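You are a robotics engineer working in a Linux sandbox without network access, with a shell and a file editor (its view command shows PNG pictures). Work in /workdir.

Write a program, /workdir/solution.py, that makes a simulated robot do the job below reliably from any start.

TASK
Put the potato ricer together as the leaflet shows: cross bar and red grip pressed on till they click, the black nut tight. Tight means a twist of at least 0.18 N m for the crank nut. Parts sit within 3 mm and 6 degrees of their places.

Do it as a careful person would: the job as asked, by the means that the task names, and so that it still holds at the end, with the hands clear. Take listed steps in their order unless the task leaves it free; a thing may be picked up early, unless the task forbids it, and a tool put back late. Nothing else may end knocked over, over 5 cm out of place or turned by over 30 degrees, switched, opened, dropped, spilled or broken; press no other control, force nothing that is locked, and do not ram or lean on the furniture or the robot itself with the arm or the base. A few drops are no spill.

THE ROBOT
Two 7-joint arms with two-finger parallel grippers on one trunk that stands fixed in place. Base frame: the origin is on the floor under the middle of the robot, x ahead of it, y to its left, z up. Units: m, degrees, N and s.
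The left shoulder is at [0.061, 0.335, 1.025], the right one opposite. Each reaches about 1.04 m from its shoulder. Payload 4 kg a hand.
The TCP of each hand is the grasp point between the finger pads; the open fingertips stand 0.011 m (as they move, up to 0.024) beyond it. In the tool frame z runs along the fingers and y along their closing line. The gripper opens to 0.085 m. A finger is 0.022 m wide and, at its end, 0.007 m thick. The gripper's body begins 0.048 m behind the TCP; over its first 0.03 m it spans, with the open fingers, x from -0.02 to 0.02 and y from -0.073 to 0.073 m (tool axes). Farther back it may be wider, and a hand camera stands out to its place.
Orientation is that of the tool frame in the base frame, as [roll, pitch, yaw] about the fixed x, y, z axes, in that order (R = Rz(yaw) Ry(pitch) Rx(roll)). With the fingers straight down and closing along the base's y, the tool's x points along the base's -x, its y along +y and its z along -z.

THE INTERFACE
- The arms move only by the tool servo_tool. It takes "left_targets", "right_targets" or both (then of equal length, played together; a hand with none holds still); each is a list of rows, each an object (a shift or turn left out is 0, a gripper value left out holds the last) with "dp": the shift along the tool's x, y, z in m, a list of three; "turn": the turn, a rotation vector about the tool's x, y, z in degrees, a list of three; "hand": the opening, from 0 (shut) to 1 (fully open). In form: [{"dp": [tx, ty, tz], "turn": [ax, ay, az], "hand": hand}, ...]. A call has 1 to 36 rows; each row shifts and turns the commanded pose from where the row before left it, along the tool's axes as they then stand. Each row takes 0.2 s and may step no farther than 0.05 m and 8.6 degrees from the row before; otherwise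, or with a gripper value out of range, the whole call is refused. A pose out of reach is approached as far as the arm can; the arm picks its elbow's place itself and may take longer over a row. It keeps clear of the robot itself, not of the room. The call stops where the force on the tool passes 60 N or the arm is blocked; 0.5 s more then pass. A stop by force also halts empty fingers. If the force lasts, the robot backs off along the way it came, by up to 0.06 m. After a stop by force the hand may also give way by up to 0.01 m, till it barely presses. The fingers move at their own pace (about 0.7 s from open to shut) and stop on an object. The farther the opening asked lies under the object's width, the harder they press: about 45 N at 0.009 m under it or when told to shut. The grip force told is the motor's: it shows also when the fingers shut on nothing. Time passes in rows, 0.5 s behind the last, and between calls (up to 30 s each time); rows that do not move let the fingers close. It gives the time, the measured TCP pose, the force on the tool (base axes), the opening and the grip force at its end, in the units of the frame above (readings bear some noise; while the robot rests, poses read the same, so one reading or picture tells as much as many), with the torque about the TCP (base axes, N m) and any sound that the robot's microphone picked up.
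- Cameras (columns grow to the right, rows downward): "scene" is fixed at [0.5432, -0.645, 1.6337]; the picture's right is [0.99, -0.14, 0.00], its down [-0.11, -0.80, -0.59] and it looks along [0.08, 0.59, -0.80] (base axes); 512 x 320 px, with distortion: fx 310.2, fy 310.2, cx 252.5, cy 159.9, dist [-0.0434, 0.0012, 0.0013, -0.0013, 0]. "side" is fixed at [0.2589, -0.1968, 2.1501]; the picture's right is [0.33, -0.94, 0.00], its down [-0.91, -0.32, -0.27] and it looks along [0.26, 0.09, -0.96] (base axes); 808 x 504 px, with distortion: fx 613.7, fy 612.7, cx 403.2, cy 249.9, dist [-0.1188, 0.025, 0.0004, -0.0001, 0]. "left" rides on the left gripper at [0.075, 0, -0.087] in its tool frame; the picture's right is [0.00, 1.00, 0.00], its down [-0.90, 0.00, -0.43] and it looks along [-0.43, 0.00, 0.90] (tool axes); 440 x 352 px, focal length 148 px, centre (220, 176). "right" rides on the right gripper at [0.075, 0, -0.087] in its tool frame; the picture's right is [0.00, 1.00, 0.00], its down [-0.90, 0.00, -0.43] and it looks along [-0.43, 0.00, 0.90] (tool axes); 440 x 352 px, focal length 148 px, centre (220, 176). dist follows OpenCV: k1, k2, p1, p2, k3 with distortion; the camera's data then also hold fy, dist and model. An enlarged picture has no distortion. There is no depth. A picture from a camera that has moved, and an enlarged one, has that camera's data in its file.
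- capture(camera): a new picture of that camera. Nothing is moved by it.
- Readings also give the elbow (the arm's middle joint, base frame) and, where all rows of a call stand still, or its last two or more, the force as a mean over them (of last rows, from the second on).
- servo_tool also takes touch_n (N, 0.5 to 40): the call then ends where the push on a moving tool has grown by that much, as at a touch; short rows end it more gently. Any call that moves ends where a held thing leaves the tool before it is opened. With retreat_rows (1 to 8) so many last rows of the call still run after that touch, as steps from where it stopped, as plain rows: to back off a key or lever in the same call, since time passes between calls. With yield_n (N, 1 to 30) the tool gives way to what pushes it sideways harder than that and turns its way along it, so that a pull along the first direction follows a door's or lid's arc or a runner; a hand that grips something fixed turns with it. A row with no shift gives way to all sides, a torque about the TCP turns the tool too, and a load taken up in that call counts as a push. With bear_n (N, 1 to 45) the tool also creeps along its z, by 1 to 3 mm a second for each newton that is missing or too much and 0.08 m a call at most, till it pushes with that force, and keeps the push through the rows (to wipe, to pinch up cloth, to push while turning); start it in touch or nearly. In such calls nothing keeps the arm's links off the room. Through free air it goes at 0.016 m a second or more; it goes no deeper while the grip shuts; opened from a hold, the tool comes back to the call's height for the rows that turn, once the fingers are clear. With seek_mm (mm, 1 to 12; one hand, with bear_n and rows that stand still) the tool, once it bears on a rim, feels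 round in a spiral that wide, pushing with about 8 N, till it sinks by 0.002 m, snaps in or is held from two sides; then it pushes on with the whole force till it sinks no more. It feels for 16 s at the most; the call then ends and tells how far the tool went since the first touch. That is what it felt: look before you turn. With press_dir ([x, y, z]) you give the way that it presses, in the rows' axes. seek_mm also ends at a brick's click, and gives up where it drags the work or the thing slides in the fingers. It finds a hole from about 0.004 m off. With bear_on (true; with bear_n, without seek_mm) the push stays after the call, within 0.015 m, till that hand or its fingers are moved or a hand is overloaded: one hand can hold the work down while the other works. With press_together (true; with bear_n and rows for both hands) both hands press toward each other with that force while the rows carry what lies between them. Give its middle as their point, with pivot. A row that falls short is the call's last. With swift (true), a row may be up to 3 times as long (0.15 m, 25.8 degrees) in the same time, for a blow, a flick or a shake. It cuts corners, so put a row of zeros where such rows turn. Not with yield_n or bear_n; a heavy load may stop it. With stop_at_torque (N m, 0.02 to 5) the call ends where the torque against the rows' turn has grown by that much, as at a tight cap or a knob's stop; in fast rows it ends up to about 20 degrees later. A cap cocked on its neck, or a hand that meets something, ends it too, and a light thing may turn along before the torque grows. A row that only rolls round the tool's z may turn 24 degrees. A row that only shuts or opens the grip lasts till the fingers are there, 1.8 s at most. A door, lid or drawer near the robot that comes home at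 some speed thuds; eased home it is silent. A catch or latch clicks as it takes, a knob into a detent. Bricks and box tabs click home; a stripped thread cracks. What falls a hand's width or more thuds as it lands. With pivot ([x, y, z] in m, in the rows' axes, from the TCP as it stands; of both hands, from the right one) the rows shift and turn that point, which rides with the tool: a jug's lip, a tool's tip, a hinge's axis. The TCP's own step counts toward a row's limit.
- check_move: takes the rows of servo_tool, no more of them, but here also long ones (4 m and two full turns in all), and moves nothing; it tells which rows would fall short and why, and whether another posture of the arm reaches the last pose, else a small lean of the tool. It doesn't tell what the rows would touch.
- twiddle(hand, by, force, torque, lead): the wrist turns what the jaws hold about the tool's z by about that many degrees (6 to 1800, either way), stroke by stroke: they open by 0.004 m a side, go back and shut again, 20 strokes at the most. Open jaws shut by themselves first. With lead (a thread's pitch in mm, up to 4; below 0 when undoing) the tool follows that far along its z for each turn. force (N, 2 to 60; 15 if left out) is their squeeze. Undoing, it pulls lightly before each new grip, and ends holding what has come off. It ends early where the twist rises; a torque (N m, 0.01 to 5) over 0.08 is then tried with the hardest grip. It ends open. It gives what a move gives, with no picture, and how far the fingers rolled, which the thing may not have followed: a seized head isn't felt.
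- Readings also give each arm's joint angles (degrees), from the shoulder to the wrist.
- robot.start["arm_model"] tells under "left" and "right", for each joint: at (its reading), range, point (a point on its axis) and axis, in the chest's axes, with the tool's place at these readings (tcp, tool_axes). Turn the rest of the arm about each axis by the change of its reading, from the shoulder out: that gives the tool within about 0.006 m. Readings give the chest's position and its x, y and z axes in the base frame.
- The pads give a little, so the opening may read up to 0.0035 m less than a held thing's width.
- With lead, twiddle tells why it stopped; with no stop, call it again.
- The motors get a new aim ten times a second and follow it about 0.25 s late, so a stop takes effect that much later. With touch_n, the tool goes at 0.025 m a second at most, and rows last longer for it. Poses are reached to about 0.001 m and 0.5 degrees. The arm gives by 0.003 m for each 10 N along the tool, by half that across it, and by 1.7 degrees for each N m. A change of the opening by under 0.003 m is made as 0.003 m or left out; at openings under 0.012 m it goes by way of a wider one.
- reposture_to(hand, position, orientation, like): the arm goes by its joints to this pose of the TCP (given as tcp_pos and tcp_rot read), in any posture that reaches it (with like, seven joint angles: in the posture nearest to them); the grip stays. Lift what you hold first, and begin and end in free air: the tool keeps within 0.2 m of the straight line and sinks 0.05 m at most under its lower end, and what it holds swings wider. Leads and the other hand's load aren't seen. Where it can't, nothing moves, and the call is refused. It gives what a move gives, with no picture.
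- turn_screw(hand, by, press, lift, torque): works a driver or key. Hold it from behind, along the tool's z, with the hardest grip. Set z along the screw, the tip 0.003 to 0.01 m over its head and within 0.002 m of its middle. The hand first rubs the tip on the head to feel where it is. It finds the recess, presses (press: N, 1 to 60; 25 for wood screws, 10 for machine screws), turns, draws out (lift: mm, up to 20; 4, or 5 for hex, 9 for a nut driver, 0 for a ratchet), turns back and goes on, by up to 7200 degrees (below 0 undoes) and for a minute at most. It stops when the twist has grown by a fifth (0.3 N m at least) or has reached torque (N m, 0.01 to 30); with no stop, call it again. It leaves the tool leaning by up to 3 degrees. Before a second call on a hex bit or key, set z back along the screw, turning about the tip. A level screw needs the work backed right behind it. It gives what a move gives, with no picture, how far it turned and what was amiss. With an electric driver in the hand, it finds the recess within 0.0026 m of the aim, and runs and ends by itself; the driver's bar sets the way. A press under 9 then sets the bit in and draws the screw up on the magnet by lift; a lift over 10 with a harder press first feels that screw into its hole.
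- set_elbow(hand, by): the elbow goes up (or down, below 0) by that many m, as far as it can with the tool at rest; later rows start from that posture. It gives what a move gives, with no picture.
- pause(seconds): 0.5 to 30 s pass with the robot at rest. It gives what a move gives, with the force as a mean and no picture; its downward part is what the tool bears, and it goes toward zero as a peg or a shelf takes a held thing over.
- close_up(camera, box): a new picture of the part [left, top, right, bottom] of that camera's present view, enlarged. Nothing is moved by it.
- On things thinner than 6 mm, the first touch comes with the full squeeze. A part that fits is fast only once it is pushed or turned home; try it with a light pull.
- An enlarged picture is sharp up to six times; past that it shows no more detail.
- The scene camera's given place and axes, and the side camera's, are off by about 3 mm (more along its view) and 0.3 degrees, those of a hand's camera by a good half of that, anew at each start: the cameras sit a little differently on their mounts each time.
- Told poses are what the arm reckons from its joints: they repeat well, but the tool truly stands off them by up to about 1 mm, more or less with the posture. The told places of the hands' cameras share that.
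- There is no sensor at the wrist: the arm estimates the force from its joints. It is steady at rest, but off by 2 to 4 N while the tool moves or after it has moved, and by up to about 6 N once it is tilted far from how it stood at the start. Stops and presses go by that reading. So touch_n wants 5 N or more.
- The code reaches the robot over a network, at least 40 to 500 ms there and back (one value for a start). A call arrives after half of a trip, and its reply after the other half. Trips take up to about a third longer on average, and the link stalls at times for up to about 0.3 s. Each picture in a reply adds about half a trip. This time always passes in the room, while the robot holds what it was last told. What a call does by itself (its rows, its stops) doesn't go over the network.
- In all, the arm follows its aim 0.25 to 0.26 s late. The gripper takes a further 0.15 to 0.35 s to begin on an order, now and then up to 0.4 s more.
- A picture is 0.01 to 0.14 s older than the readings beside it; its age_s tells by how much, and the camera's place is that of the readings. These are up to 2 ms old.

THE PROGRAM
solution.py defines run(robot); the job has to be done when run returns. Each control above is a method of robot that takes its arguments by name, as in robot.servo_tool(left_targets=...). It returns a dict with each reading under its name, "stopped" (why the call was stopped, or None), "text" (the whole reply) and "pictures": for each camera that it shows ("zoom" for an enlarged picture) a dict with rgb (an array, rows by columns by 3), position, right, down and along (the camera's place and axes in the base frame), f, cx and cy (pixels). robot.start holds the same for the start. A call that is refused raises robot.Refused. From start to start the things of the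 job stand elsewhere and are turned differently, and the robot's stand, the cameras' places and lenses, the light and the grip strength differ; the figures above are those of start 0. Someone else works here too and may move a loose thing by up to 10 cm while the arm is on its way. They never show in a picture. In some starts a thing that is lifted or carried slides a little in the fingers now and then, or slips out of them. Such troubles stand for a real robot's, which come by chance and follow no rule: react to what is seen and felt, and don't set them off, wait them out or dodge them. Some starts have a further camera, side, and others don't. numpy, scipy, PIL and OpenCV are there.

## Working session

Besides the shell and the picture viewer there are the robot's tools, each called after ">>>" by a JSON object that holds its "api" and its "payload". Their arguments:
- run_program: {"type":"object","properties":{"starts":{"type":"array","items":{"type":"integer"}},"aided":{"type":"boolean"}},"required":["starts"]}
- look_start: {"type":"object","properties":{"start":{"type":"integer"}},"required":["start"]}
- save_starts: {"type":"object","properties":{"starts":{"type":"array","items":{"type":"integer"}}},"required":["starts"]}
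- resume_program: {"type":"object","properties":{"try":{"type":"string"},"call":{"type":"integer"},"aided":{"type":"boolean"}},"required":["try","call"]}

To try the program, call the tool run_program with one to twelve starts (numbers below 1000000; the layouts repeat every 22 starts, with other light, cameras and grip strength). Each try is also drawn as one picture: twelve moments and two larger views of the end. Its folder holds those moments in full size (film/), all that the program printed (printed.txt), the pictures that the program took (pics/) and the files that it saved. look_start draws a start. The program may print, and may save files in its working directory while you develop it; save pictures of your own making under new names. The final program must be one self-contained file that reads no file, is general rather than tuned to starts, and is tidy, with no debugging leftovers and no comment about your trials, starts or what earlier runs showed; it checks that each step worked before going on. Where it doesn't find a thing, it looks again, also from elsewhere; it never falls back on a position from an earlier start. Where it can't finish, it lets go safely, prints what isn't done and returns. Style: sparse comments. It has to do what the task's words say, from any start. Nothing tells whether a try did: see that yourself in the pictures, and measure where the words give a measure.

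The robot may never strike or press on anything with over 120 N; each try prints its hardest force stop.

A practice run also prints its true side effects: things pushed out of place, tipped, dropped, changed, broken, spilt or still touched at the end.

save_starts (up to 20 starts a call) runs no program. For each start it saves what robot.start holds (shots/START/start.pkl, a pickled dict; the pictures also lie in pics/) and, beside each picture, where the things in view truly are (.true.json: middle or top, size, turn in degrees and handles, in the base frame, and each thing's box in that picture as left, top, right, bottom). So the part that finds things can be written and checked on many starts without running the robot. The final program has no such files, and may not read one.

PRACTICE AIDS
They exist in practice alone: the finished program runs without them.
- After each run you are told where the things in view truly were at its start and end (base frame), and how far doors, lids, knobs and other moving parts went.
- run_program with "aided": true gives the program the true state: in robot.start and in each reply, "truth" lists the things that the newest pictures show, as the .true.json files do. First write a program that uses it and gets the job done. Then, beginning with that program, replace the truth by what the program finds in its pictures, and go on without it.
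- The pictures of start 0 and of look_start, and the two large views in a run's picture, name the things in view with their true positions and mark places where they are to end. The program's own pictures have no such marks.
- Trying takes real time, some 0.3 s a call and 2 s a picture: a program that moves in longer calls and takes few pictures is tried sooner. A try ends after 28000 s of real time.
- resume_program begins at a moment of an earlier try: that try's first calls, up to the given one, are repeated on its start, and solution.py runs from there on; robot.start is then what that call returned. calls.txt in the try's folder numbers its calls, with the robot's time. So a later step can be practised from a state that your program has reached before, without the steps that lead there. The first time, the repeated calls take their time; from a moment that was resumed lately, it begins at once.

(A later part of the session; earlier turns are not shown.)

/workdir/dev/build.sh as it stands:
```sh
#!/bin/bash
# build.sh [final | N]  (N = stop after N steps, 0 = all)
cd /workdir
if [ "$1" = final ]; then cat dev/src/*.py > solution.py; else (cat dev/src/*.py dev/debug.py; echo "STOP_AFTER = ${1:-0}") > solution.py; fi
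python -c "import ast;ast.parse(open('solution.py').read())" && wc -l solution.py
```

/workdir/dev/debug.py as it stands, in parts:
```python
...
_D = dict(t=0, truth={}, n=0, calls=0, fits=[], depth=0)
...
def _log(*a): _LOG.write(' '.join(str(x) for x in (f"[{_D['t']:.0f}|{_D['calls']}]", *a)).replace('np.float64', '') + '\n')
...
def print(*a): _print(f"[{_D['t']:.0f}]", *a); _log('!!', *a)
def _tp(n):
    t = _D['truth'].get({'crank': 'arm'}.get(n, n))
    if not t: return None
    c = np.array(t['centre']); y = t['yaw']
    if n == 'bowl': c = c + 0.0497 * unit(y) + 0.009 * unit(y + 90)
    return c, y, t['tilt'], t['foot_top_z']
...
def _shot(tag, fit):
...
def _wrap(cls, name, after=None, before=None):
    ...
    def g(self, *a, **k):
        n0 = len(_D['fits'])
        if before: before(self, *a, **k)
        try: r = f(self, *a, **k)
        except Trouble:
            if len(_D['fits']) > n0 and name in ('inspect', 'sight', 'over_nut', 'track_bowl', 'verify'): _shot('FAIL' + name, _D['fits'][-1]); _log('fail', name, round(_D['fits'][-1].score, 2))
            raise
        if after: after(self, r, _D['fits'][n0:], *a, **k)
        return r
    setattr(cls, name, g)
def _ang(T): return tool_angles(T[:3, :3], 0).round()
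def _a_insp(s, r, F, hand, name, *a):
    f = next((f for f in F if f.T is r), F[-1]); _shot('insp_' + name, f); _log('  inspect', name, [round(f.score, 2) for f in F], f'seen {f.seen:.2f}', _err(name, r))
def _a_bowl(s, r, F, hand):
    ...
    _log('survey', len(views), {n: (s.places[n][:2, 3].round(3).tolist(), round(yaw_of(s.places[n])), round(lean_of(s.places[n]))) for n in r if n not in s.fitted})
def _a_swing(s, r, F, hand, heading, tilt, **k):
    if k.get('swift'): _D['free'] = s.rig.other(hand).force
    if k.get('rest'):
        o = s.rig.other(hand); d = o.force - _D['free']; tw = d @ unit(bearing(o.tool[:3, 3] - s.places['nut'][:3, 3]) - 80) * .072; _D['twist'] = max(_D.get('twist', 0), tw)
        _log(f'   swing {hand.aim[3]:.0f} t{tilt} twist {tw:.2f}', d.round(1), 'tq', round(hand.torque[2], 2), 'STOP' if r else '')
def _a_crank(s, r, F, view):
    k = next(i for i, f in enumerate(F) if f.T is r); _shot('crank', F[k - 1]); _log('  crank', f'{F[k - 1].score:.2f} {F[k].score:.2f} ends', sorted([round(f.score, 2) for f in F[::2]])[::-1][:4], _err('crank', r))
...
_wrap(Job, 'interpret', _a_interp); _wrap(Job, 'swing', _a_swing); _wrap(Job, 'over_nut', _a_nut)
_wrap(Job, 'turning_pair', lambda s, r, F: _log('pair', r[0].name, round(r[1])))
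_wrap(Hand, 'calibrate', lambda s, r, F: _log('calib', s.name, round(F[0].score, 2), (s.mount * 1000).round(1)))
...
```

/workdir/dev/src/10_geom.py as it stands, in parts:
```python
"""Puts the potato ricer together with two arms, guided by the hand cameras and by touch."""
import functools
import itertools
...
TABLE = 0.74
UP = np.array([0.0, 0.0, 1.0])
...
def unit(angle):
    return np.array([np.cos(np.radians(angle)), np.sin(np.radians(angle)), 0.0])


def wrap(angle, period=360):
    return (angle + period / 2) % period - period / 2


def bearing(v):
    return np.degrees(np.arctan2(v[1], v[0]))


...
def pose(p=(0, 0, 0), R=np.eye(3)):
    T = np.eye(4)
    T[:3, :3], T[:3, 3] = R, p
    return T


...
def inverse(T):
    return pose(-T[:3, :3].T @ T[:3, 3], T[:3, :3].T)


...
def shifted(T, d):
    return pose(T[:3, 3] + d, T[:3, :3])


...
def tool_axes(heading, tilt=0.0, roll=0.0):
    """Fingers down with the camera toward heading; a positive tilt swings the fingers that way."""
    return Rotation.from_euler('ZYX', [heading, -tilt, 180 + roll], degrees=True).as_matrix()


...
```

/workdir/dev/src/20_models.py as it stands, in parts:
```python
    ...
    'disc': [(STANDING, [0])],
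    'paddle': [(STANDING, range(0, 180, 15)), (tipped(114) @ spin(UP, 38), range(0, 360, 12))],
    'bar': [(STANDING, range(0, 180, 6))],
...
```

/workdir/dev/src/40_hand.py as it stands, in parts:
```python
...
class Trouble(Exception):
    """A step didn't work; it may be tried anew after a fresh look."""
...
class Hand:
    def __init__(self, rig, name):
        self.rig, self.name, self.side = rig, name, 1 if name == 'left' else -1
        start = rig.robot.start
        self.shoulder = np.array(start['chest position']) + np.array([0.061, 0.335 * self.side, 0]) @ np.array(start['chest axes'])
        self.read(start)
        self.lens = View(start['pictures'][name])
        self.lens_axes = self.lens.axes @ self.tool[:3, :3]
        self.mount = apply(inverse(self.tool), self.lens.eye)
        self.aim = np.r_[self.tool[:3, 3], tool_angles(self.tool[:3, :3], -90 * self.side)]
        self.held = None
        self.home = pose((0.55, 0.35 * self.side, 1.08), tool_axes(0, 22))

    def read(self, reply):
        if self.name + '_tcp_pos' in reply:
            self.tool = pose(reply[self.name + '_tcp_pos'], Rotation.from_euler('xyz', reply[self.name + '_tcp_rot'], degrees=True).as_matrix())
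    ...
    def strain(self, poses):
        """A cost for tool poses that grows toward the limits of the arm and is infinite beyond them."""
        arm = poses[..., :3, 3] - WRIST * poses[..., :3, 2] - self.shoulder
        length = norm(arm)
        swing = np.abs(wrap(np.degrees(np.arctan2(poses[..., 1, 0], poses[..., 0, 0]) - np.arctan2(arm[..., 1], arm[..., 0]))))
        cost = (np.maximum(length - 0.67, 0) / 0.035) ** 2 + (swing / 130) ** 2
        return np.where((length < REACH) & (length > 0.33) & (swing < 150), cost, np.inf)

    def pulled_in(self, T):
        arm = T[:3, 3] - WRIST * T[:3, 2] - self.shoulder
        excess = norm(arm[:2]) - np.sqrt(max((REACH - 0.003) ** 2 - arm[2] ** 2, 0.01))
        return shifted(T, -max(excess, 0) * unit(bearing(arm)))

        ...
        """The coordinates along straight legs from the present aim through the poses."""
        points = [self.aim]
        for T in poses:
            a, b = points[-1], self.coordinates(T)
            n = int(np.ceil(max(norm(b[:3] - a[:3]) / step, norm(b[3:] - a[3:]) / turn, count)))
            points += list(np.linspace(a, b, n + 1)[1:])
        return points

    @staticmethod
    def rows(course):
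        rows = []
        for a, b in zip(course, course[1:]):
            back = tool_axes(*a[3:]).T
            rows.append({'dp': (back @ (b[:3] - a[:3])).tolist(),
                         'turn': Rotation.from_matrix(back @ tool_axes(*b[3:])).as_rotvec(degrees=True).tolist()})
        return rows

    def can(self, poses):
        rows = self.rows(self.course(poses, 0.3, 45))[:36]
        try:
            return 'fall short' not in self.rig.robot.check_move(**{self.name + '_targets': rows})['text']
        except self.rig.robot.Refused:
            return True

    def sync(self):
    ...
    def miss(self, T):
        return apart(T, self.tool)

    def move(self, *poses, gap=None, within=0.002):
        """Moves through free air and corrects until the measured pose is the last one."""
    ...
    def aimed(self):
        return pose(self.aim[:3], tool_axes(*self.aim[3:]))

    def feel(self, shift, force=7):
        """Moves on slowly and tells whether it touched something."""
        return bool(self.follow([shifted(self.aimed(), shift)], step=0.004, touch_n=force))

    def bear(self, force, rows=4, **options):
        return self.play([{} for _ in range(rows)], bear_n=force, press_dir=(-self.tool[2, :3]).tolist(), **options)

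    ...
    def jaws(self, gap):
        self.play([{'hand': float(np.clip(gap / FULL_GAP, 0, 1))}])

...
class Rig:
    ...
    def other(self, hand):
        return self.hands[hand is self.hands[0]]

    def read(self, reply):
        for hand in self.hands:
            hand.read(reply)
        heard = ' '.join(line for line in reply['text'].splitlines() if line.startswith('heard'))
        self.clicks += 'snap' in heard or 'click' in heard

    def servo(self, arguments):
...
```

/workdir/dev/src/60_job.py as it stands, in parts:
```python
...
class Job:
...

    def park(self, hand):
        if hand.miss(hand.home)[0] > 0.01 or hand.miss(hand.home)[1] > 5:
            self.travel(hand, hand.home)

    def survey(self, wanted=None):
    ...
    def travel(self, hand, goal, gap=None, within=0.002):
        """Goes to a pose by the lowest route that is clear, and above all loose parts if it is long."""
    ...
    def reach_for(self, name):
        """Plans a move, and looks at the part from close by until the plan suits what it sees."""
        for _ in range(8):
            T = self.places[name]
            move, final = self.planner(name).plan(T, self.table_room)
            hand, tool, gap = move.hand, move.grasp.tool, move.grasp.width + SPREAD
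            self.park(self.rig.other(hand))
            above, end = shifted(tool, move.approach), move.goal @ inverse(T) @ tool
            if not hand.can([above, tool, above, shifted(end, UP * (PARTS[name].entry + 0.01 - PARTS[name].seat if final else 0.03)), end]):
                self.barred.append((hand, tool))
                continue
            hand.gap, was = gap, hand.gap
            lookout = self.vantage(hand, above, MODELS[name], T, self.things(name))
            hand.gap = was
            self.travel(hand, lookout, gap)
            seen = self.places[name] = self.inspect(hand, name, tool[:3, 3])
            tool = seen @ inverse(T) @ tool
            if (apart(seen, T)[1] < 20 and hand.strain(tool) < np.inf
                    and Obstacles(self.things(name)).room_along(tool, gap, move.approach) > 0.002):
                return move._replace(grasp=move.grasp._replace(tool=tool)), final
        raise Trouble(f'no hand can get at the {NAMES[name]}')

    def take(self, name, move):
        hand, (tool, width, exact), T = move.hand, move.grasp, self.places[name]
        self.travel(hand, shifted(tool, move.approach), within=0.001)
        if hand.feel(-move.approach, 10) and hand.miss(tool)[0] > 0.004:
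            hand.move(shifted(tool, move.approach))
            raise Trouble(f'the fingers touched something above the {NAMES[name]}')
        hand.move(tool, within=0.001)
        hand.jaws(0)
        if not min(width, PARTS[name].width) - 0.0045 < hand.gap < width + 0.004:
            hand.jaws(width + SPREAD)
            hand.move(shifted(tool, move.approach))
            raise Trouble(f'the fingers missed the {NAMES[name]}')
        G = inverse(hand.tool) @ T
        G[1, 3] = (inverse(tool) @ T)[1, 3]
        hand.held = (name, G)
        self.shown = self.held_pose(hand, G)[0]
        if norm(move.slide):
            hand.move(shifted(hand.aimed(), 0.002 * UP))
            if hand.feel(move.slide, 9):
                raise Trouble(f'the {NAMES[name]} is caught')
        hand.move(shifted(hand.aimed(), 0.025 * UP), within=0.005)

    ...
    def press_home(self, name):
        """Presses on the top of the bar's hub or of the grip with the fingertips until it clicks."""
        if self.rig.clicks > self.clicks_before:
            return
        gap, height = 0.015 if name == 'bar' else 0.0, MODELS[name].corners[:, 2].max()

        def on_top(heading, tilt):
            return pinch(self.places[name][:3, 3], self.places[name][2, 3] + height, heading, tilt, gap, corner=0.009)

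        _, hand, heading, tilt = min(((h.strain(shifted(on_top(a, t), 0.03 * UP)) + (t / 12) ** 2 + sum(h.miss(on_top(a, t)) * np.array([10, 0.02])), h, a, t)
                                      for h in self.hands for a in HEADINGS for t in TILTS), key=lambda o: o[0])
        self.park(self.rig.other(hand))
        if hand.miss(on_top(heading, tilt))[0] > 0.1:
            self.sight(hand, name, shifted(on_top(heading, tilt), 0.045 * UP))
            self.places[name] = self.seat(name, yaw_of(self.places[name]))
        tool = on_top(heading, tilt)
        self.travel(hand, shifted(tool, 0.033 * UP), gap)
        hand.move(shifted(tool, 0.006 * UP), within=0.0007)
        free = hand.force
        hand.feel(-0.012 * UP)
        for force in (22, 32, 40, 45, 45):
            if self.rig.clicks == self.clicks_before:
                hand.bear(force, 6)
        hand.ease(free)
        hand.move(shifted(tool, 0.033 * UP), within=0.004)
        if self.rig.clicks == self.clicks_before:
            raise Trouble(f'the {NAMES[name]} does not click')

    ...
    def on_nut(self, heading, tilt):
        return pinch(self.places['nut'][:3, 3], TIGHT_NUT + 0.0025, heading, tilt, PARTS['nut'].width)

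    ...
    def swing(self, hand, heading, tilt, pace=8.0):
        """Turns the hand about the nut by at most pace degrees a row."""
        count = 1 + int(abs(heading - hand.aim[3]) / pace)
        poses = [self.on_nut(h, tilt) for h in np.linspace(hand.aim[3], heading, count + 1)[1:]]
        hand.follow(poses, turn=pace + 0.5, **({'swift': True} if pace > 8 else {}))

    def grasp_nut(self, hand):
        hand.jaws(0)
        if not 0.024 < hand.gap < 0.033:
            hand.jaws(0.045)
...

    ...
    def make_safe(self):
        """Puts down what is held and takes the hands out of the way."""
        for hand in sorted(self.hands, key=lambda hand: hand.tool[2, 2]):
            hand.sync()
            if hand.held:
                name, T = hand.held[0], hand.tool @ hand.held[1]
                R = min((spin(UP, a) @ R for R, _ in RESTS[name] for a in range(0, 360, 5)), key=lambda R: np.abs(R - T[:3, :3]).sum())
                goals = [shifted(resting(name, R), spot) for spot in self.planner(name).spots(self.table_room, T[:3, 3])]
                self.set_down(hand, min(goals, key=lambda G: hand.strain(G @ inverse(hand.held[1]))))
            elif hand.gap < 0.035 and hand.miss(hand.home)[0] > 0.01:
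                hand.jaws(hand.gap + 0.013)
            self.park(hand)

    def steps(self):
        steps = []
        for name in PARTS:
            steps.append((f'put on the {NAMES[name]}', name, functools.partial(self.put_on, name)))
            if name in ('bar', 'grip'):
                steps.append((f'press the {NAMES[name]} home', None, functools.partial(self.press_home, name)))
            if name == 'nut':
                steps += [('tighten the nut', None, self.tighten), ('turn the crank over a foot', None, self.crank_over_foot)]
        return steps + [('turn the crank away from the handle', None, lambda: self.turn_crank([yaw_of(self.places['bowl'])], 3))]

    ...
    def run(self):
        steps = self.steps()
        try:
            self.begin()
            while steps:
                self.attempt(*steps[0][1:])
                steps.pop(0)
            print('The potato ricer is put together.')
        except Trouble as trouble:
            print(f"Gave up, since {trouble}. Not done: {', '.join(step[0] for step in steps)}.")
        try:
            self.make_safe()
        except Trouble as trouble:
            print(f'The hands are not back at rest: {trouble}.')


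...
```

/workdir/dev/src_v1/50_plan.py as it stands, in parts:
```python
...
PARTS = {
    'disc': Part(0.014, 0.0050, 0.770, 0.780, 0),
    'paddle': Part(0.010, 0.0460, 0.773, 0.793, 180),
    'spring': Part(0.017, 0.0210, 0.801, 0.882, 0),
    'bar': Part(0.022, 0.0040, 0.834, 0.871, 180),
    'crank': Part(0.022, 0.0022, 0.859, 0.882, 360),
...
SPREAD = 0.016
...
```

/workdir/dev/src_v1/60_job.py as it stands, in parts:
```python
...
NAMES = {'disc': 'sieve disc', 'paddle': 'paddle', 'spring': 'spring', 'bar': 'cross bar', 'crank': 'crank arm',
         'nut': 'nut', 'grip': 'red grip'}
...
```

```bash
cd /workdir; cat dev/src/30_fit.py; free -m; nproc
```

```text
# ---------------------------------------------------------------- fitting models to pictures

DIRECTIONS = 12


class View:
    def __init__(self, picture, eye=None, blockers=()):
        self.rgb = np.asarray(picture['rgb'])
        self.eye = np.asarray(picture['position'] if eye is None else eye, float)
        self.axes = np.array([picture['right'], picture['down'], picture['along']], float)
        self.f, self.centre = picture['f'], np.array([picture['cx'], picture['cy']]) - 0.5
        self.size = np.array(self.rgb.shape[1::-1])
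        self.blockers = list(blockers)
        self._edges = {}

    def project(self, points):
        local = (points - self.eye) @ self.axes.T
        return self.centre + self.f * local[..., :2] / np.maximum(local[..., 2:], 1e-3)

    def on_plane(self, pixels, z):
        pixels = np.asarray(pixels, float)
        ray = np.concatenate([(pixels - self.centre) / self.f, np.ones(pixels.shape[:-1] + (1,))], -1) @ self.axes
        return self.eye + ray * (z - self.eye[2]) / np.minimum(ray[..., 2:], -1e-3)

    def shows(self, points, others=()):
        pixels = self.project(points)
        seen = ((pixels > 3) & (pixels < self.size - 4)).all(-1)
        for model, T in (*self.blockers, *others):
            seen[seen] = ~model.hides(T, points[seen], self.eye)
        return seen

    def edges(self, slack):
        """Edge strength for each direction, stacked; slack (pixels) widens the ridges."""
        if slack not in self._edges:
            self._edges[slack] = self._spread(slack) if slack else self._ridges()
        return self._edges[slack]

    def _ridges(self):
        r, g, b = cv2.split(cv2.GaussianBlur(np.log(self.rgb.astype(np.float32) + 30), (0, 0), 0.9))
        channels = cv2.merge([(r + g + b) / 3, (r + g) / 2 - b, 0.7 * (r - g)])
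        gx, gy = (cv2.Scharr(channels, cv2.CV_32F, *d) / 32 for d in ((1, 0), (0, 1)))
        xx, xy, yy = (gx * gx).sum(2), (gx * gy).sum(2), (gy * gy).sum(2)
        strength = np.sqrt(xx + yy)
        scale = cv2.GaussianBlur(cv2.dilate(strength, np.ones((5, 5))), (0, 0), 1) + 2.5 * np.median(strength) + 0.004
        along = []
        for k in range(DIRECTIONS):
            c, s = (float(v) for v in unit(180 * k / DIRECTIONS)[:2])
            along.append(np.sqrt(np.maximum(c * c * xx + 2 * c * s * xy + s * s * yy, 0)))
        return np.vstack([np.maximum(along[k] - along[k - DIRECTIONS // 2], 0) / scale for k in range(DIRECTIONS)])

    def _spread(self, slack):
        disk = cv2.getStructuringElement(cv2.MORPH_ELLIPSE, (2 * slack - 1,) * 2)
        return cv2.GaussianBlur(cv2.dilate(self.edges(0), disk), (0, 0), 0.6 * slack)

    def respond(self, points, tangents, slack):
        pixels = self.project(points)
        run = self.project(points + 1e-4 * tangents) - pixels
        k = np.round(np.arctan2(run[..., 0], -run[..., 1]) / np.pi * DIRECTIONS) % DIRECTIONS
        inside = ((pixels > 1) & (pixels < self.size - 2)).all(-1)
        u, v = pixels[..., 0].astype(np.float32), (pixels[..., 1] + k * self.size[1]).astype(np.float32)
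        return cv2.remap(self.edges(slack), u, v, cv2.INTER_LINEAR) * inside


class Fit:
    """Searches the pose in which a model's edges lie best on the edges of one or more views.

    shifts and turns list the freedoms as (direction, range in m) and (axis, range in degrees).
    """

    def __init__(self, views, model, T, shifts, turns=(), others=(), pivot=None, stiffness=0.02):
        self.views, self.model, self.others, self.stiffness = views, model, others, stiffness
        self.start, self.pivot = T, apply(T, model.middle) if pivot is None else pivot
        self.moves = np.array([np.r_[np.multiply(d, r), 0, 0, 0] for d, r in shifts] +
                              [np.r_[0, 0, 0, np.multiply(a, np.radians(r))] for a, r in turns])
        self.T, self.score, self.seen = T, 0.0, 0.0
        if self._sample(T):
            self._search()

    def _poses(self, values):
        move = values @ self.moves
        R = Rotation.from_rotvec(move[:, 3:]).as_matrix()
        return R @ self.start[:3, :3], self.pivot + move[:, :3] + R @ (self.start[:3, 3] - self.pivot)

    def _sample(self, T):
        self.samples, total = [], 0
        for view in self.views:
            points, tangents = self.model.outline(T, view.eye, 2.5 / view.f)
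            seen = np.flatnonzero(view.shows(apply(T, points), self.others))
            total += len(points)
            if len(seen):
                self.samples.append((view, points[seen], tangents[seen]))
        count = sum(len(s[1]) for s in self.samples)
        self.seen = count / max(total, 1)
        return count >= 8

    def _rate(self, values, slack):
        R, p = self._poses(values)
        R, responses = R.transpose(0, 2, 1), []
        thin = 1 + sum(len(s[1]) for s in self.samples) // (120 if slack else 500)
        for view, points, tangents in self.samples:
            responses.append(view.respond(points[::thin] @ R + p[:, None], tangents[::thin] @ R, slack))
        return np.hstack(responses).mean(1) - self.stiffness * (values ** 2).sum(1)

    def _pixels(self):
        """How far the edges travel over the range of each freedom."""
        R, p = self._poses(0.01 * np.eye(len(self.moves)))
        travel = [norm(v.project(pts @ R.transpose(0, 2, 1) + p[:, None]) - v.project(apply(self.start, pts)))
                  for v, pts, _ in self.samples]
        return np.maximum(100 * np.percentile(np.hstack(travel), 80, axis=1), 1.0)

    def _climb(self, value, step, slack, rounds):
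        around = np.array(list(itertools.product((0, -1, 1), repeat=len(value))))
        for _ in range(rounds):
            values = np.clip(value + around * step, -1.2, 1.2)
            rates = self._rate(values, slack)
            value = values[rates.argmax()]
            if rates.argmax() == 0:
                break
        return value, rates.max()

    def _search(self):
        pixels = self._pixels()
        slack = next((s for s in (2, 4, 8) if np.prod(2 * np.ceil(pixels / (1.5 * s)) + 1) < 12000), 16)
        axes = [np.linspace(-1, 1, 2 * int(np.ceil(n / (1.5 * slack))) + 1) for n in pixels]
        grid = np.array(list(itertools.product(*axes)))
        rates = np.concatenate([self._rate(part, slack) for part in np.array_split(grid, 1 + len(grid) // 2000)])
        tried = []
        for _ in range(min(len(grid), 3 + slack)):
            value = grid[rates.argmax()]
            rates[np.abs((grid - value) * pixels).max(1) < 2 * slack] = -9
            for s in (8, 4, 2):
                if s <= slack:
                    value, _ = self._climb(value, 0.6 * s / pixels, s, 4)
            tried.append(self._climb(value, 0.7 / pixels, 0, 6))
        value = max(tried, key=lambda t: t[1])[0]
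        for step in (0.5, 0.2, 0.07):
            self.T = pose(*[x[0] for x in self._poses(value[None])][::-1])
            if not self._sample(self.T):
                return
            value, rate = self._climb(value, step / pixels, 0, 12)
        self.T = pose(*[x[0] for x in self._poses(value[None])][::-1])
        self.score = rate + self.stiffness * (value ** 2).sum()


def level(reach):
    return [((1, 0, 0), reach), ((0, 1, 0), reach)]

               total        used        free      shared  buff/cache   available
Mem:            3984         342        3429          13         433        3641
Swap:              0           0           0
2
```

```bash
cd /workdir/dev; sed -i 's/tipped(114) @ spin(UP, 38)/tipped(113.4) @ spin(UP, 22.3)/' src/20_models.py; timeout 500 python kin.py -v 18 16
```

```text
disc [ 0.5643 -0.1843  0.7705] [-45.  10.   0.] [0.7008 0.0475 0.77  ] [-29.  10.   0.]
paddle [ 0.832  -0.19    0.8123] [ 0. 20.  0.] [0.7008 0.0475 0.773 ] [54. 20.  0.]
spring [ 0.7261 -0.1895  0.7873] [15. 20.  0.] [0.7008 0.0475 0.801 ] [26. 20.  0.]
bar [0.604  0.3817 0.7694] [75. 40.  0.] [0.7008 0.0475 0.834 ] [70. 40.  0.]
18 |di l10:1 |pa r20:1 |sp r20:0 |ba r40:6 !!Trying again: the right hand has no free way. !!Trying again: the right hand has no free way. !!Trying again: the right hand has no free way. !!Trying again: the right hand has no free way. !!Trying again: the right hand has no free way. !!Trying again: the right hand has no free way. || room 14 disc L0.719 t111 cpu2
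disc [ 0.602 -0.375  0.769] [ 0. -0.  0.] [ 0.6289 -0.0552  0.77  ] [29. -0.  0.]
paddle [ 0.7711 -0.337   0.8115] [ 0. 10.  0.] [ 0.6289 -0.0552  0.773 ] [11. 10.  0.]
spring [ 0.581 -0.195  0.785] [45. -0.  0.] [ 0.6289 -0.0552  0.801 ] [29. -0.  0.]
bar [0.6108 0.1728 0.7695] [-80.  10.   0.] [0.6  0.28 0.74] [ 0. 10.  0.]
bar [0.598  0.28   0.7703] [ 0. 20.  0.] [ 0.6289 -0.0552  0.834 ] [-95.  20.  -0.]
crank [0.7085 0.3615 0.7677] [71. 10.  0.] [ 0.6289 -0.0552  0.859 ] [-35.  10.   0.]
nut [ 0.7744 -0.0032  0.7675] [-80.  45.   0.] [ 0.62 -0.34  0.74] [-43.  45.   0.]
nut [ 0.5192 -0.1404  0.7682] [30. 10.  0.] [ 0.6289 -0.0552  0.877 ] [20. 10.  0.]
grip [0.7138 0.2137 0.7687] [-162.  -20.    0.] [0.74 0.22 0.74] [-15.  63.   0.]
grip [0.7391 0.2202 0.7812] [-15.  10.   0.] [ 0.5572 -0.049   0.865 ] [-45.  10.   0.]
16 |di r-0:0 |pa r10:0 |sp r-0:0 |ba l10:9s l20:1 |cr l10:1 |nu l45:9 !!Trying again: the left hand has no free way. r10:0 [r0 210] |gr l-20:9 l10:0 || room 0 nut L0.726 t350 cpu7
```

```bash
cd /workdir/dev; python - <<'E'
import re
def sub(f,a,b,n=1):
    s=open(f).read(); assert s.count(a)>=1,(f,a); open(f,'w').write(s.replace(a,b) if n==0 else s.replace(a,b,n))
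H='src/40_hand.py'; J='src/60_job.py'
sub(H,"""tool_axes(0, 22))

    def read""","""tool_axes(0, 22))
        self.aside = pose((0.45, 0.62 * self.side, 1.10), tool_axes(35 * self.side, 22))

    def read""")
sub(H,"""        cost = (np.maximum(length - 0.67, 0) / 0.035) ** 2 + (swing / 130) ** 2
""","""        across = np.maximum(-self.side * poses[..., 1, 3] - 0.15, 0)
        cost = (np.maximum(length - 0.67, 0) / 0.035) ** 2 + (swing / 130) ** 2 + (across / 0.2) ** 2
""")
sub(J,"""    def park(self, hand):
        if hand.miss(hand.home)[0] > 0.01 or hand.miss(hand.home)[1] > 5:
            self.travel(hand, hand.home)
""","""    def park(self, hand, *needed):
        \"\"\"Takes a hand to its rest, or aside if the other one needs to get to poses near that.\"\"\"
        goal = hand.aside if any(hand.side * T[1, 3] > 0.14 for T in needed) else hand.home
        if hand.miss(goal)[0] > 0.01 or hand.miss(goal)[1] > 5:
            self.travel(hand, goal)

    def innermost_first(self):
        return sorted(self.hands, key=lambda hand: hand.side * hand.tool[1, 3])
""")
sub(J,"""        for hand in self.hands:
            self.park(hand)
        for hand in self.hands:
            views""","""        for hand in self.innermost_first():
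            self.park(hand)
        for hand in self.hands:
            views""")
sub(J,"""            self.park(self.rig.other(hand))
            above, end = shifted(tool, move.approach), move.goal @ inverse(T) @ tool
""","""            above, end = shifted(tool, move.approach), move.goal @ inverse(T) @ tool
            if self.rig.other(hand) is self.innermost_first()[1] and hand.miss(hand.home)[0] > 0.01 and hand.side * hand.tool[1, 3] < -0.14:
                self.park(self.rig.other(hand), hand.tool)
            else:
                self.park(self.rig.other(hand), tool, end)
""")
sub(J,"""            if self.rig.other(hand) is self.innermost_first()[1] and hand.miss(hand.home)[0] > 0.01 and hand.side * hand.tool[1, 3] < -0.14:
                self.park(self.rig.other(hand), hand.tool)
            else:
                self.park(self.rig.other(hand), tool, end)
""","""            self.park(self.rig.other(hand), hand.tool, tool, end)
""")
sub(J,"for hand in sorted(self.hands, key=lambda hand: hand.tool[2, 2]):","for hand in self.innermost_first():")
sub(J,"""        self.travel(hand, shifted(tool, move.approach), within=0.001)
        if hand.feel(-move.approach, 10) and hand.miss(tool)[0] > 0.004:
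            hand.move(shifted(tool, move.approach))
            raise Trouble(f'the fingers touched something above the {NAMES[name]}')
        hand.move(tool, within=0.001)
        hand.jaws(0)
        if not min(width, PARTS[name].width) - 0.0045 < hand.gap < width + 0.004:
            hand.jaws(width + SPREAD)
            hand.move(shifted(tool, move.approach))
            raise Trouble(f'the fingers missed the {NAMES[name]}')
""","""        self.travel(hand, shifted(tool, move.approach), within=0.001)
        blocked = hand.feel(-move.approach, 10) and hand.miss(tool)[0] > 0.004
        if not blocked:
            hand.move(tool, within=0.001)
            hand.jaws(0)
        if blocked or not min(width, PARTS[name].width) - 0.0045 < hand.gap < width + 0.004:
            self.barred.append((hand, tool))
            hand.jaws(width + SPREAD)
            hand.move(shifted(tool, move.approach))
            raise Trouble(f"the fingers {'touched something above' if blocked else 'missed'} the {NAMES[name]}")
""")
sub(J,"""        for force in (22, 32, 40, 45, 45):
            if self.rig.clicks == self.clicks_before:
                hand.bear(force, 6)
""","""        for force in (22, 32, 40, 45):
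            if self.rig.clicks == self.clicks_before:
                hand.bear(force, 6)
        if self.rig.clicks == self.clicks_before:
            hand.feel(-0.003 * UP, 9)
""")
sub(J,"""        except Trouble as trouble:
            print(f'The hands are not back at rest: {trouble}.')
""","""        except Trouble as trouble:
            print(f'The hands are not back at rest: {trouble}.')
            for hand in self.hands:
                with contextlib.suppress(Trouble):
                    self.lower_and_leave(hand)
""")
sub(J,"""    def steps(self):""","""    @staticmethod
    def lower_and_leave(hand):
        if hand.held:
            hand.feel((TABLE - hand.tool[2, 3]) * UP, 6)
            hand.held = None
        hand.jaws(hand.gap + 0.013)
        hand.move(hand.pulled_in(shifted(hand.aimed(), max(1.0 - hand.tool[2, 3], 0.01) * UP)), within=0.01)

    def steps(self):""")
sub('src/10_geom.py',"import functools","import contextlib\nimport functools")
D='debug.py'
sub(D,"""        n0 = len(_D['fits'])
        if before: before(self, *a, **k)
        try: r = f(self, *a, **k)
        except Trouble:
            if len(_D['fits']) > n0 and name in ('inspect', 'sight', 'over_nut', 'track_bowl', 'verify'): _shot('FAIL' + name, _D['fits'][-1]); _log('fail', name, round(_D['fits'][-1].score, 2))
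            raise
        if after: after(self, r, _D['fits'][n0:], *a, **k)
        return r
""","""        n0 = len(_D['fits']); _D['depth'] += 1
        if before: before(self, *a, **k)
        try:
            r = f(self, *a, **k)
            if after: after(self, r, _D['fits'][n0:], *a, **k)
            return r
        except Trouble:
            if len(_D['fits']) > n0 and name in ('inspect', 'sight', 'over_nut', 'track_bowl', 'verify'): _shot('FAIL' + name, _D['fits'][-1]); _log('fail', name, [round(x.score, 2) for x in _D['fits'][n0:]][-6:])
            raise
        finally:
            _D['depth'] -= 1
            if not _D['depth']: _D['fits'].clear()
""")
s=open(D).read()
a=s.index("def _a_swing"); b=s.index("def _a_crank")
s=s[:a]+'''def _rel():
    n, c = _tp('nut'), _tp('crank')
    return f"nut-crank {wrap(n[1] - c[1]):.0f} crank {c[1]:.0f} nz {n[3][0]}" if n and c else ''
def _b_grasp(s, hand): _D['free'] = s.rig.other(hand).force
def _a_swing(s, r, F, hand, heading, tilt, pace=8.0):
    if hand.gap < .033 and 'free' in _D:
        o = s.rig.other(hand); d = o.force - _D['free']; tw = d @ unit(bearing(o.tool[:3, 3] - s.places['nut'][:3, 3]) - 80) * .072
        _log(f'   swing w{s.wound:.0f} {hand.aim[3]:.0f} t{tilt} twist {tw:.2f}', d.round(1), 'tq', round(hand.torque[2], 2), 'f', hand.force.round(1), _rel())
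def _a_stroke(s, r, F, hand, stop, *a): _D['twist'] = r; _log(f'  stroke {r:.2f} wound {s.wound:.0f} post after', (stop.force - _D['free']).round(1), 'base', _D['free'].round(1))
def _after_tight(s, hand, stop, tilt, low, high, tangent):
    if not VERIFY: return
    _log('VERIFY'); s.swing(hand, high, tilt, 23); hand.move(s.on_nut(high, tilt), within=0.001); s.grasp_nut(hand)
    for k in range(8):
        if hand.aim[3] - 15 > low: s.swing(hand, hand.aim[3] - 15, tilt); s.rig.servo({hand.name + '_targets': [{}, {}]}); _log('      rest', (stop.force - _D['free']).round(1), round(hand.torque[2], 2), _rel())
    hand.jaws(0.042)
Job.after_tight = _after_tight
_wrap(Job, 'grasp_nut', None, _b_grasp); _wrap(Job, 'stroke', _a_stroke)
VERIFY = True
'''+s[b:]
s=s.replace("_wrap(Job, 'turning_pair', lambda s, r, F: _log","_wrap(Job, 'turning_pair', lambda s, r, F, *a: _log")
s=s.replace("def _a_insp(s, r, F, hand, name, *a):\n    f = next((f for f in F if f.T is r), F[-1]);","def _a_insp(s, r, F, hand, name, *a):\n    f = F[-1];")
s=s.replace("[round(f.score, 2) for f in F], f'seen","[round(f.score, 2) for f in F][-6:], f'seen")
open(D,'w').write(s)
E
(timeout 550 python kin.py $(seq 0 10) > /tmp/k1.txt 2>&1 &) ; timeout 550 python kin.py $(seq 11 21) > /tmp/k2.txt 2>&1; sleep 20; cat /tmp/k1.txt /tmp/k2.txt
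```

```text
 0 |di r10:1 |pa r10:0 |sp r10:0 |ba l10:8s r10:1 |cr l20:2 |nu r10:0 [r0 200] |gr l40:17 l-20:7 l10:0 || room 11 press L0.730 t349 cpu7
 1 |di l10:0 |pa r10:1 |sp r20:0 |ba l-0:1 |cr l10:0 |nu r20:0 [l0 210] |gr l40:8 l20:0 || room 11 press L0.710 t299 cpu3
 2 |di r-0:0 |pa r10:0 |sp r10:0 |ba l40:6 |cr l20:3 |nu r-0:0 [r7 260] |gr l-0:14 l-20:7 l10:0 || room 11 press L0.723 t319 cpu5
 3 |di r10:1 |pa r10:0 |sp r10:0 |ba l20:2 |cr l10:1 |nu r10:0 [l0 200] |gr l20:14 l40:7 l10:0 || room 11 press L0.732 t309 cpu5
 4 |di r10:1 |pa r10:0 |sp r10:0 |ba r20:1 |cr l10:0 |nu r10:0 [l0 200] |gr r65:26 r-20:7 r-0:0 || room 3 grip L0.731 t330 cpu10
 5 |di r-0:0 |pa r10:0 |sp r10:0 |ba l20:1 |cr l20:1 |nu r40:4 [r7 240] |gr l-30:8 r-0:0 || room 11 press L0.722 t301 cpu3
 6 |di r10:0 |pa r10:0 |sp r20:0 |ba l-0:8s l10:1 |cr l10:0 |nu l10:0 [l0 210] |gr l30:16 r-20:7 l-0:0 || room 6 grip L0.725 t354 cpu7
 7 |di r-0:0 |pa r10:0 |sp r10:0 |ba l-0:1 |cr l10:1 |nu r30:1 [l0 210] |gr l-0:12 l-20:7 l-0:0 || room 11 press L0.690 t320 cpu5
 8 |di r10:0 |pa r10:0 |sp r20:0 |ba l30:1 |cr l30:2 |nu r20:0 [r7 140] |gr l30:14 l-20:7 r10:0 || room 11 press L0.736 t327 cpu4
 9 |di l10:1 |pa r20:0 |sp l10:0 |ba l10:1 |cr l10:0 |nu r20:0 [l0 210] |gr l40:7 l-0:0 || room 11 press L0.699 t299 cpu3
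10 |di l10:1 |pa r20:1 |sp r20:0 |ba l10:1 |cr l10:0 |nu r20:0 [l0 210] |gr l30:16 r-20:7 l-0:0 || room 11 press L0.714 t333 cpu5
11 |di r20:1 |pa r20:1 |sp r20:0 |ba l20:1 |cr l20:1 |nu r20:0 [l21 140] |gr l10:13 l-20:8 r20:0 || room 11 press L0.726 t303 cpu5
12 |di r10:1 |pa r10:0 |sp r20:1 |ba l10:2 |cr l10:1 |nu r10:0 [l0 210] |gr l10:12 l-20:7 l-0:0 || room 11 press L0.724 t314 cpu5
13 |di l20:1 |pa r20:1 |sp l10:0 |ba l10:2 |cr l10:1 |nu l10:0 [l0 200] |gr l20:13 l-20:7 l-0:0 || room 11 press L0.722 t324 cpu5
14 |di l10:1 |pa r20:1 |sp r20:0 |ba l10:2 |cr l20:0 |nu r20:0 [l0 200] |gr l40:8 l20:0 || room 11 press L0.713 t302 cpu3
15 |di r10:0 |pa r10:0 |sp r10:0 |ba l40:2 |cr l10:0 |nu r10:0 [r0 210] |gr l-20:8 l10:0 || room 11 press L0.733 t293 cpu3
16 |di r-0:0 |pa r10:0 |sp r-0:0 |ba l10:9s l20:1 |cr l10:1 |nu l45:9 l10:0 [r0 210] |gr l-20:9 l10:0 || room 11 press L0.726 t349 cpu7
17 |di r20:1 |pa r20:1 |sp r20:0 |ba l20:3s |cr l10:1 |nu l10:0 [l0 200] |gr l-20:7 l20:0 || room 11 press L0.711 t298 cpu3
18 |di l10:1 |pa r20:1 |sp r20:0 |ba l10:7 |cr l10:1 |nu r20:0 [l7 160] |gr l-20:8 l20:0 || room 11 press L0.729 t302 cpu3
19 |di l10:1 |pa r20:1 |sp r20:0 |ba l30:3 |cr l10:0 |nu r20:0 [l14 160] |gr l40:8 r20:0 || room 11 press L0.729 t303 cpu3
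20 |di r10:0 |pa r10:0 |sp r10:0 |ba l20:8 l20:1 |cr l10:0 |nu r10:0 [r0 210] |gr l10:12 l-20:7 l-0:0 || room 11 press L0.732 t330 cpu5
21 |di r-0:0 |pa r10:0 |sp r-0:0 |ba l30:4 |cr r10:1 |nu r10:0 [r0 210] |gr l40:8 r-0:0 || room 11 press L0.698 t309 cpu4
```

```bash
cd /workdir; dev/build.sh 0
```

```text
1817 solution.py
```

>>> {"api": "run_program", "payload": {"starts": [2,6,16], "aided": true}}

```text
start 2: the program ran to its end; ended at 540 s after 422 calls; force stops 0; side effects: none; picture: runs/023_start2/film.png
truly, at the start (base frame, m): ricer bowl middle [0.644, -0.028, 0.792], turned -95.0 degrees; sieve disc middle [0.572, -0.27, 0.751], turned -80.0 degrees; pressing paddle middle [0.761, -0.343, 0.794], turned 1.0 degrees; coil spring middle [0.521, -0.392, 0.76], turned -176.0 degrees; crank arm middle [0.752, 0.244, 0.754], turned 89.0 degrees; cross bar middle [0.815, 0.063, 0.752], turned 104.0 degrees; crank nut middle [0.681, -0.525, 0.749], turned 154.0 degrees; crank grip middle [0.648, 0.179, 0.753], turned -172.0 degrees
truly, at the end (base frame, m): ricer bowl middle [0.643, -0.029, 0.792], turned -96.0 degrees; sieve disc middle [0.647, -0.079, 0.781], turned -54.0 degrees; pressing paddle middle [0.647, -0.08, 0.828], turned 76.0 degrees; coil spring middle [0.646, -0.08, 0.822], turned -35.0 degrees; crank arm middle [0.643, -0.114, 0.872], turned -96.0 degrees; cross bar middle [0.647, -0.08, 0.845], turned 83.0 degrees; crank nut middle [0.647, -0.081, 0.88], turned 176.0 degrees; crank grip middle [0.639, -0.15, 0.883], turned -93.0 degrees
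[537] The potato ricer is put together.
[540] clicks 2 twist 0.44 cpu 48

start 6: the program ran to its end; ended at 326 s after 235 calls; force stops 0; side effects: none; picture: runs/023_start6/film.png
truly, at the start (base frame, m): ricer bowl middle [0.647, 0.047, 0.792], turned -85.0 degrees; sieve disc middle [0.554, -0.347, 0.751], turned -82.0 degrees; pressing paddle middle [0.641, -0.187, 0.794], turned -95.0 degrees; coil spring middle [0.794, -0.28, 0.76], turned -151.0 degrees; crank arm middle [0.7, 0.326, 0.754], turned 172.0 degrees; cross bar middle [0.58, 0.143, 0.752], turned -97.0 degrees; crank nut middle [0.501, -0.158, 0.749], turned -42.0 degrees; crank grip middle [0.821, 0.075, 0.753], turned -98.0 degrees
truly, at the end (base frame, m): ricer bowl middle [0.647, 0.047, 0.792], turned -85.0 degrees; sieve disc middle [0.659, -0.001, 0.781], turned -54.0 degrees; pressing paddle middle [0.66, -0.001, 0.827], turned -29.0 degrees; coil spring middle [0.659, 0.0, 0.821], turned -119.0 degrees; crank arm middle [0.63, 0.016, 0.87], turned 151.0 degrees; cross bar middle [0.66, -0.002, 0.845], turned -85.0 degrees; crank nut middle [0.501, -0.158, 0.749], turned -42.0 degrees; crank grip middle [0.821, 0.075, 0.753], turned -98.0 degrees
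[232] Trying again: no hand can get at the nut.
[232] Trying again: no hand can get at the nut.
[232] Trying again: no hand can get at the nut.
[232] Trying again: no hand can get at the nut.
[232] Trying again: no hand can get at the nut.
[232] Trying again: no hand can get at the nut.
[232] Trying again: no hand can get at the nut.
[232] Trying again: no hand can get at the nut.
[232] Trying again: no hand can get at the nut.
[232] Gave up, since no hand can get at the nut. Not done: put on the nut, tighten the nut, turn the crank over a foot, put on the red grip, press the red grip home, turn the crank away from the handle.
[232] clicks 1 twist 0 cpu 118

start 16: the program ran to its end; ended at 644 s after 464 calls; force stops 0; side effects: none; picture: runs/023_start16/film.png
truly, at the start (base frame, m): ricer bowl middle [0.625, -0.005, 0.792], turned -95.0 degrees; sieve disc middle [0.602, -0.375, 0.751], turned 1.0 degrees; pressing paddle middle [0.772, -0.337, 0.794], turned -46.0 degrees; coil spring middle [0.581, -0.195, 0.76], turned 61.0 degrees; crank arm middle [0.72, 0.395, 0.754], turned 71.0 degrees; cross bar middle [0.624, 0.098, 0.752], turned -80.0 degrees; crank nut middle [0.776, -0.012, 0.749], turned -127.0 degrees; crank grip middle [0.721, 0.216, 0.753], turned 18.0 degrees
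truly, at the end (base frame, m): ricer bowl middle [0.619, -0.008, 0.792], turned -96.0 degrees; sieve disc middle [0.622, -0.058, 0.781], turned 38.0 degrees; pressing paddle middle [0.622, -0.058, 0.828], turned -103.0 degrees; coil spring middle [0.622, -0.059, 0.822], turned -35.0 degrees; crank arm middle [0.618, -0.093, 0.872], turned -95.0 degrees; cross bar middle [0.622, -0.059, 0.845], turned 83.0 degrees; crank nut middle [0.622, -0.059, 0.88], turned 81.0 degrees; crank grip middle [0.615, -0.129, 0.883], turned 117.0 degrees
[638] The potato ricer is put together.
[644] clicks 2 twist 0.38 cpu 40
```

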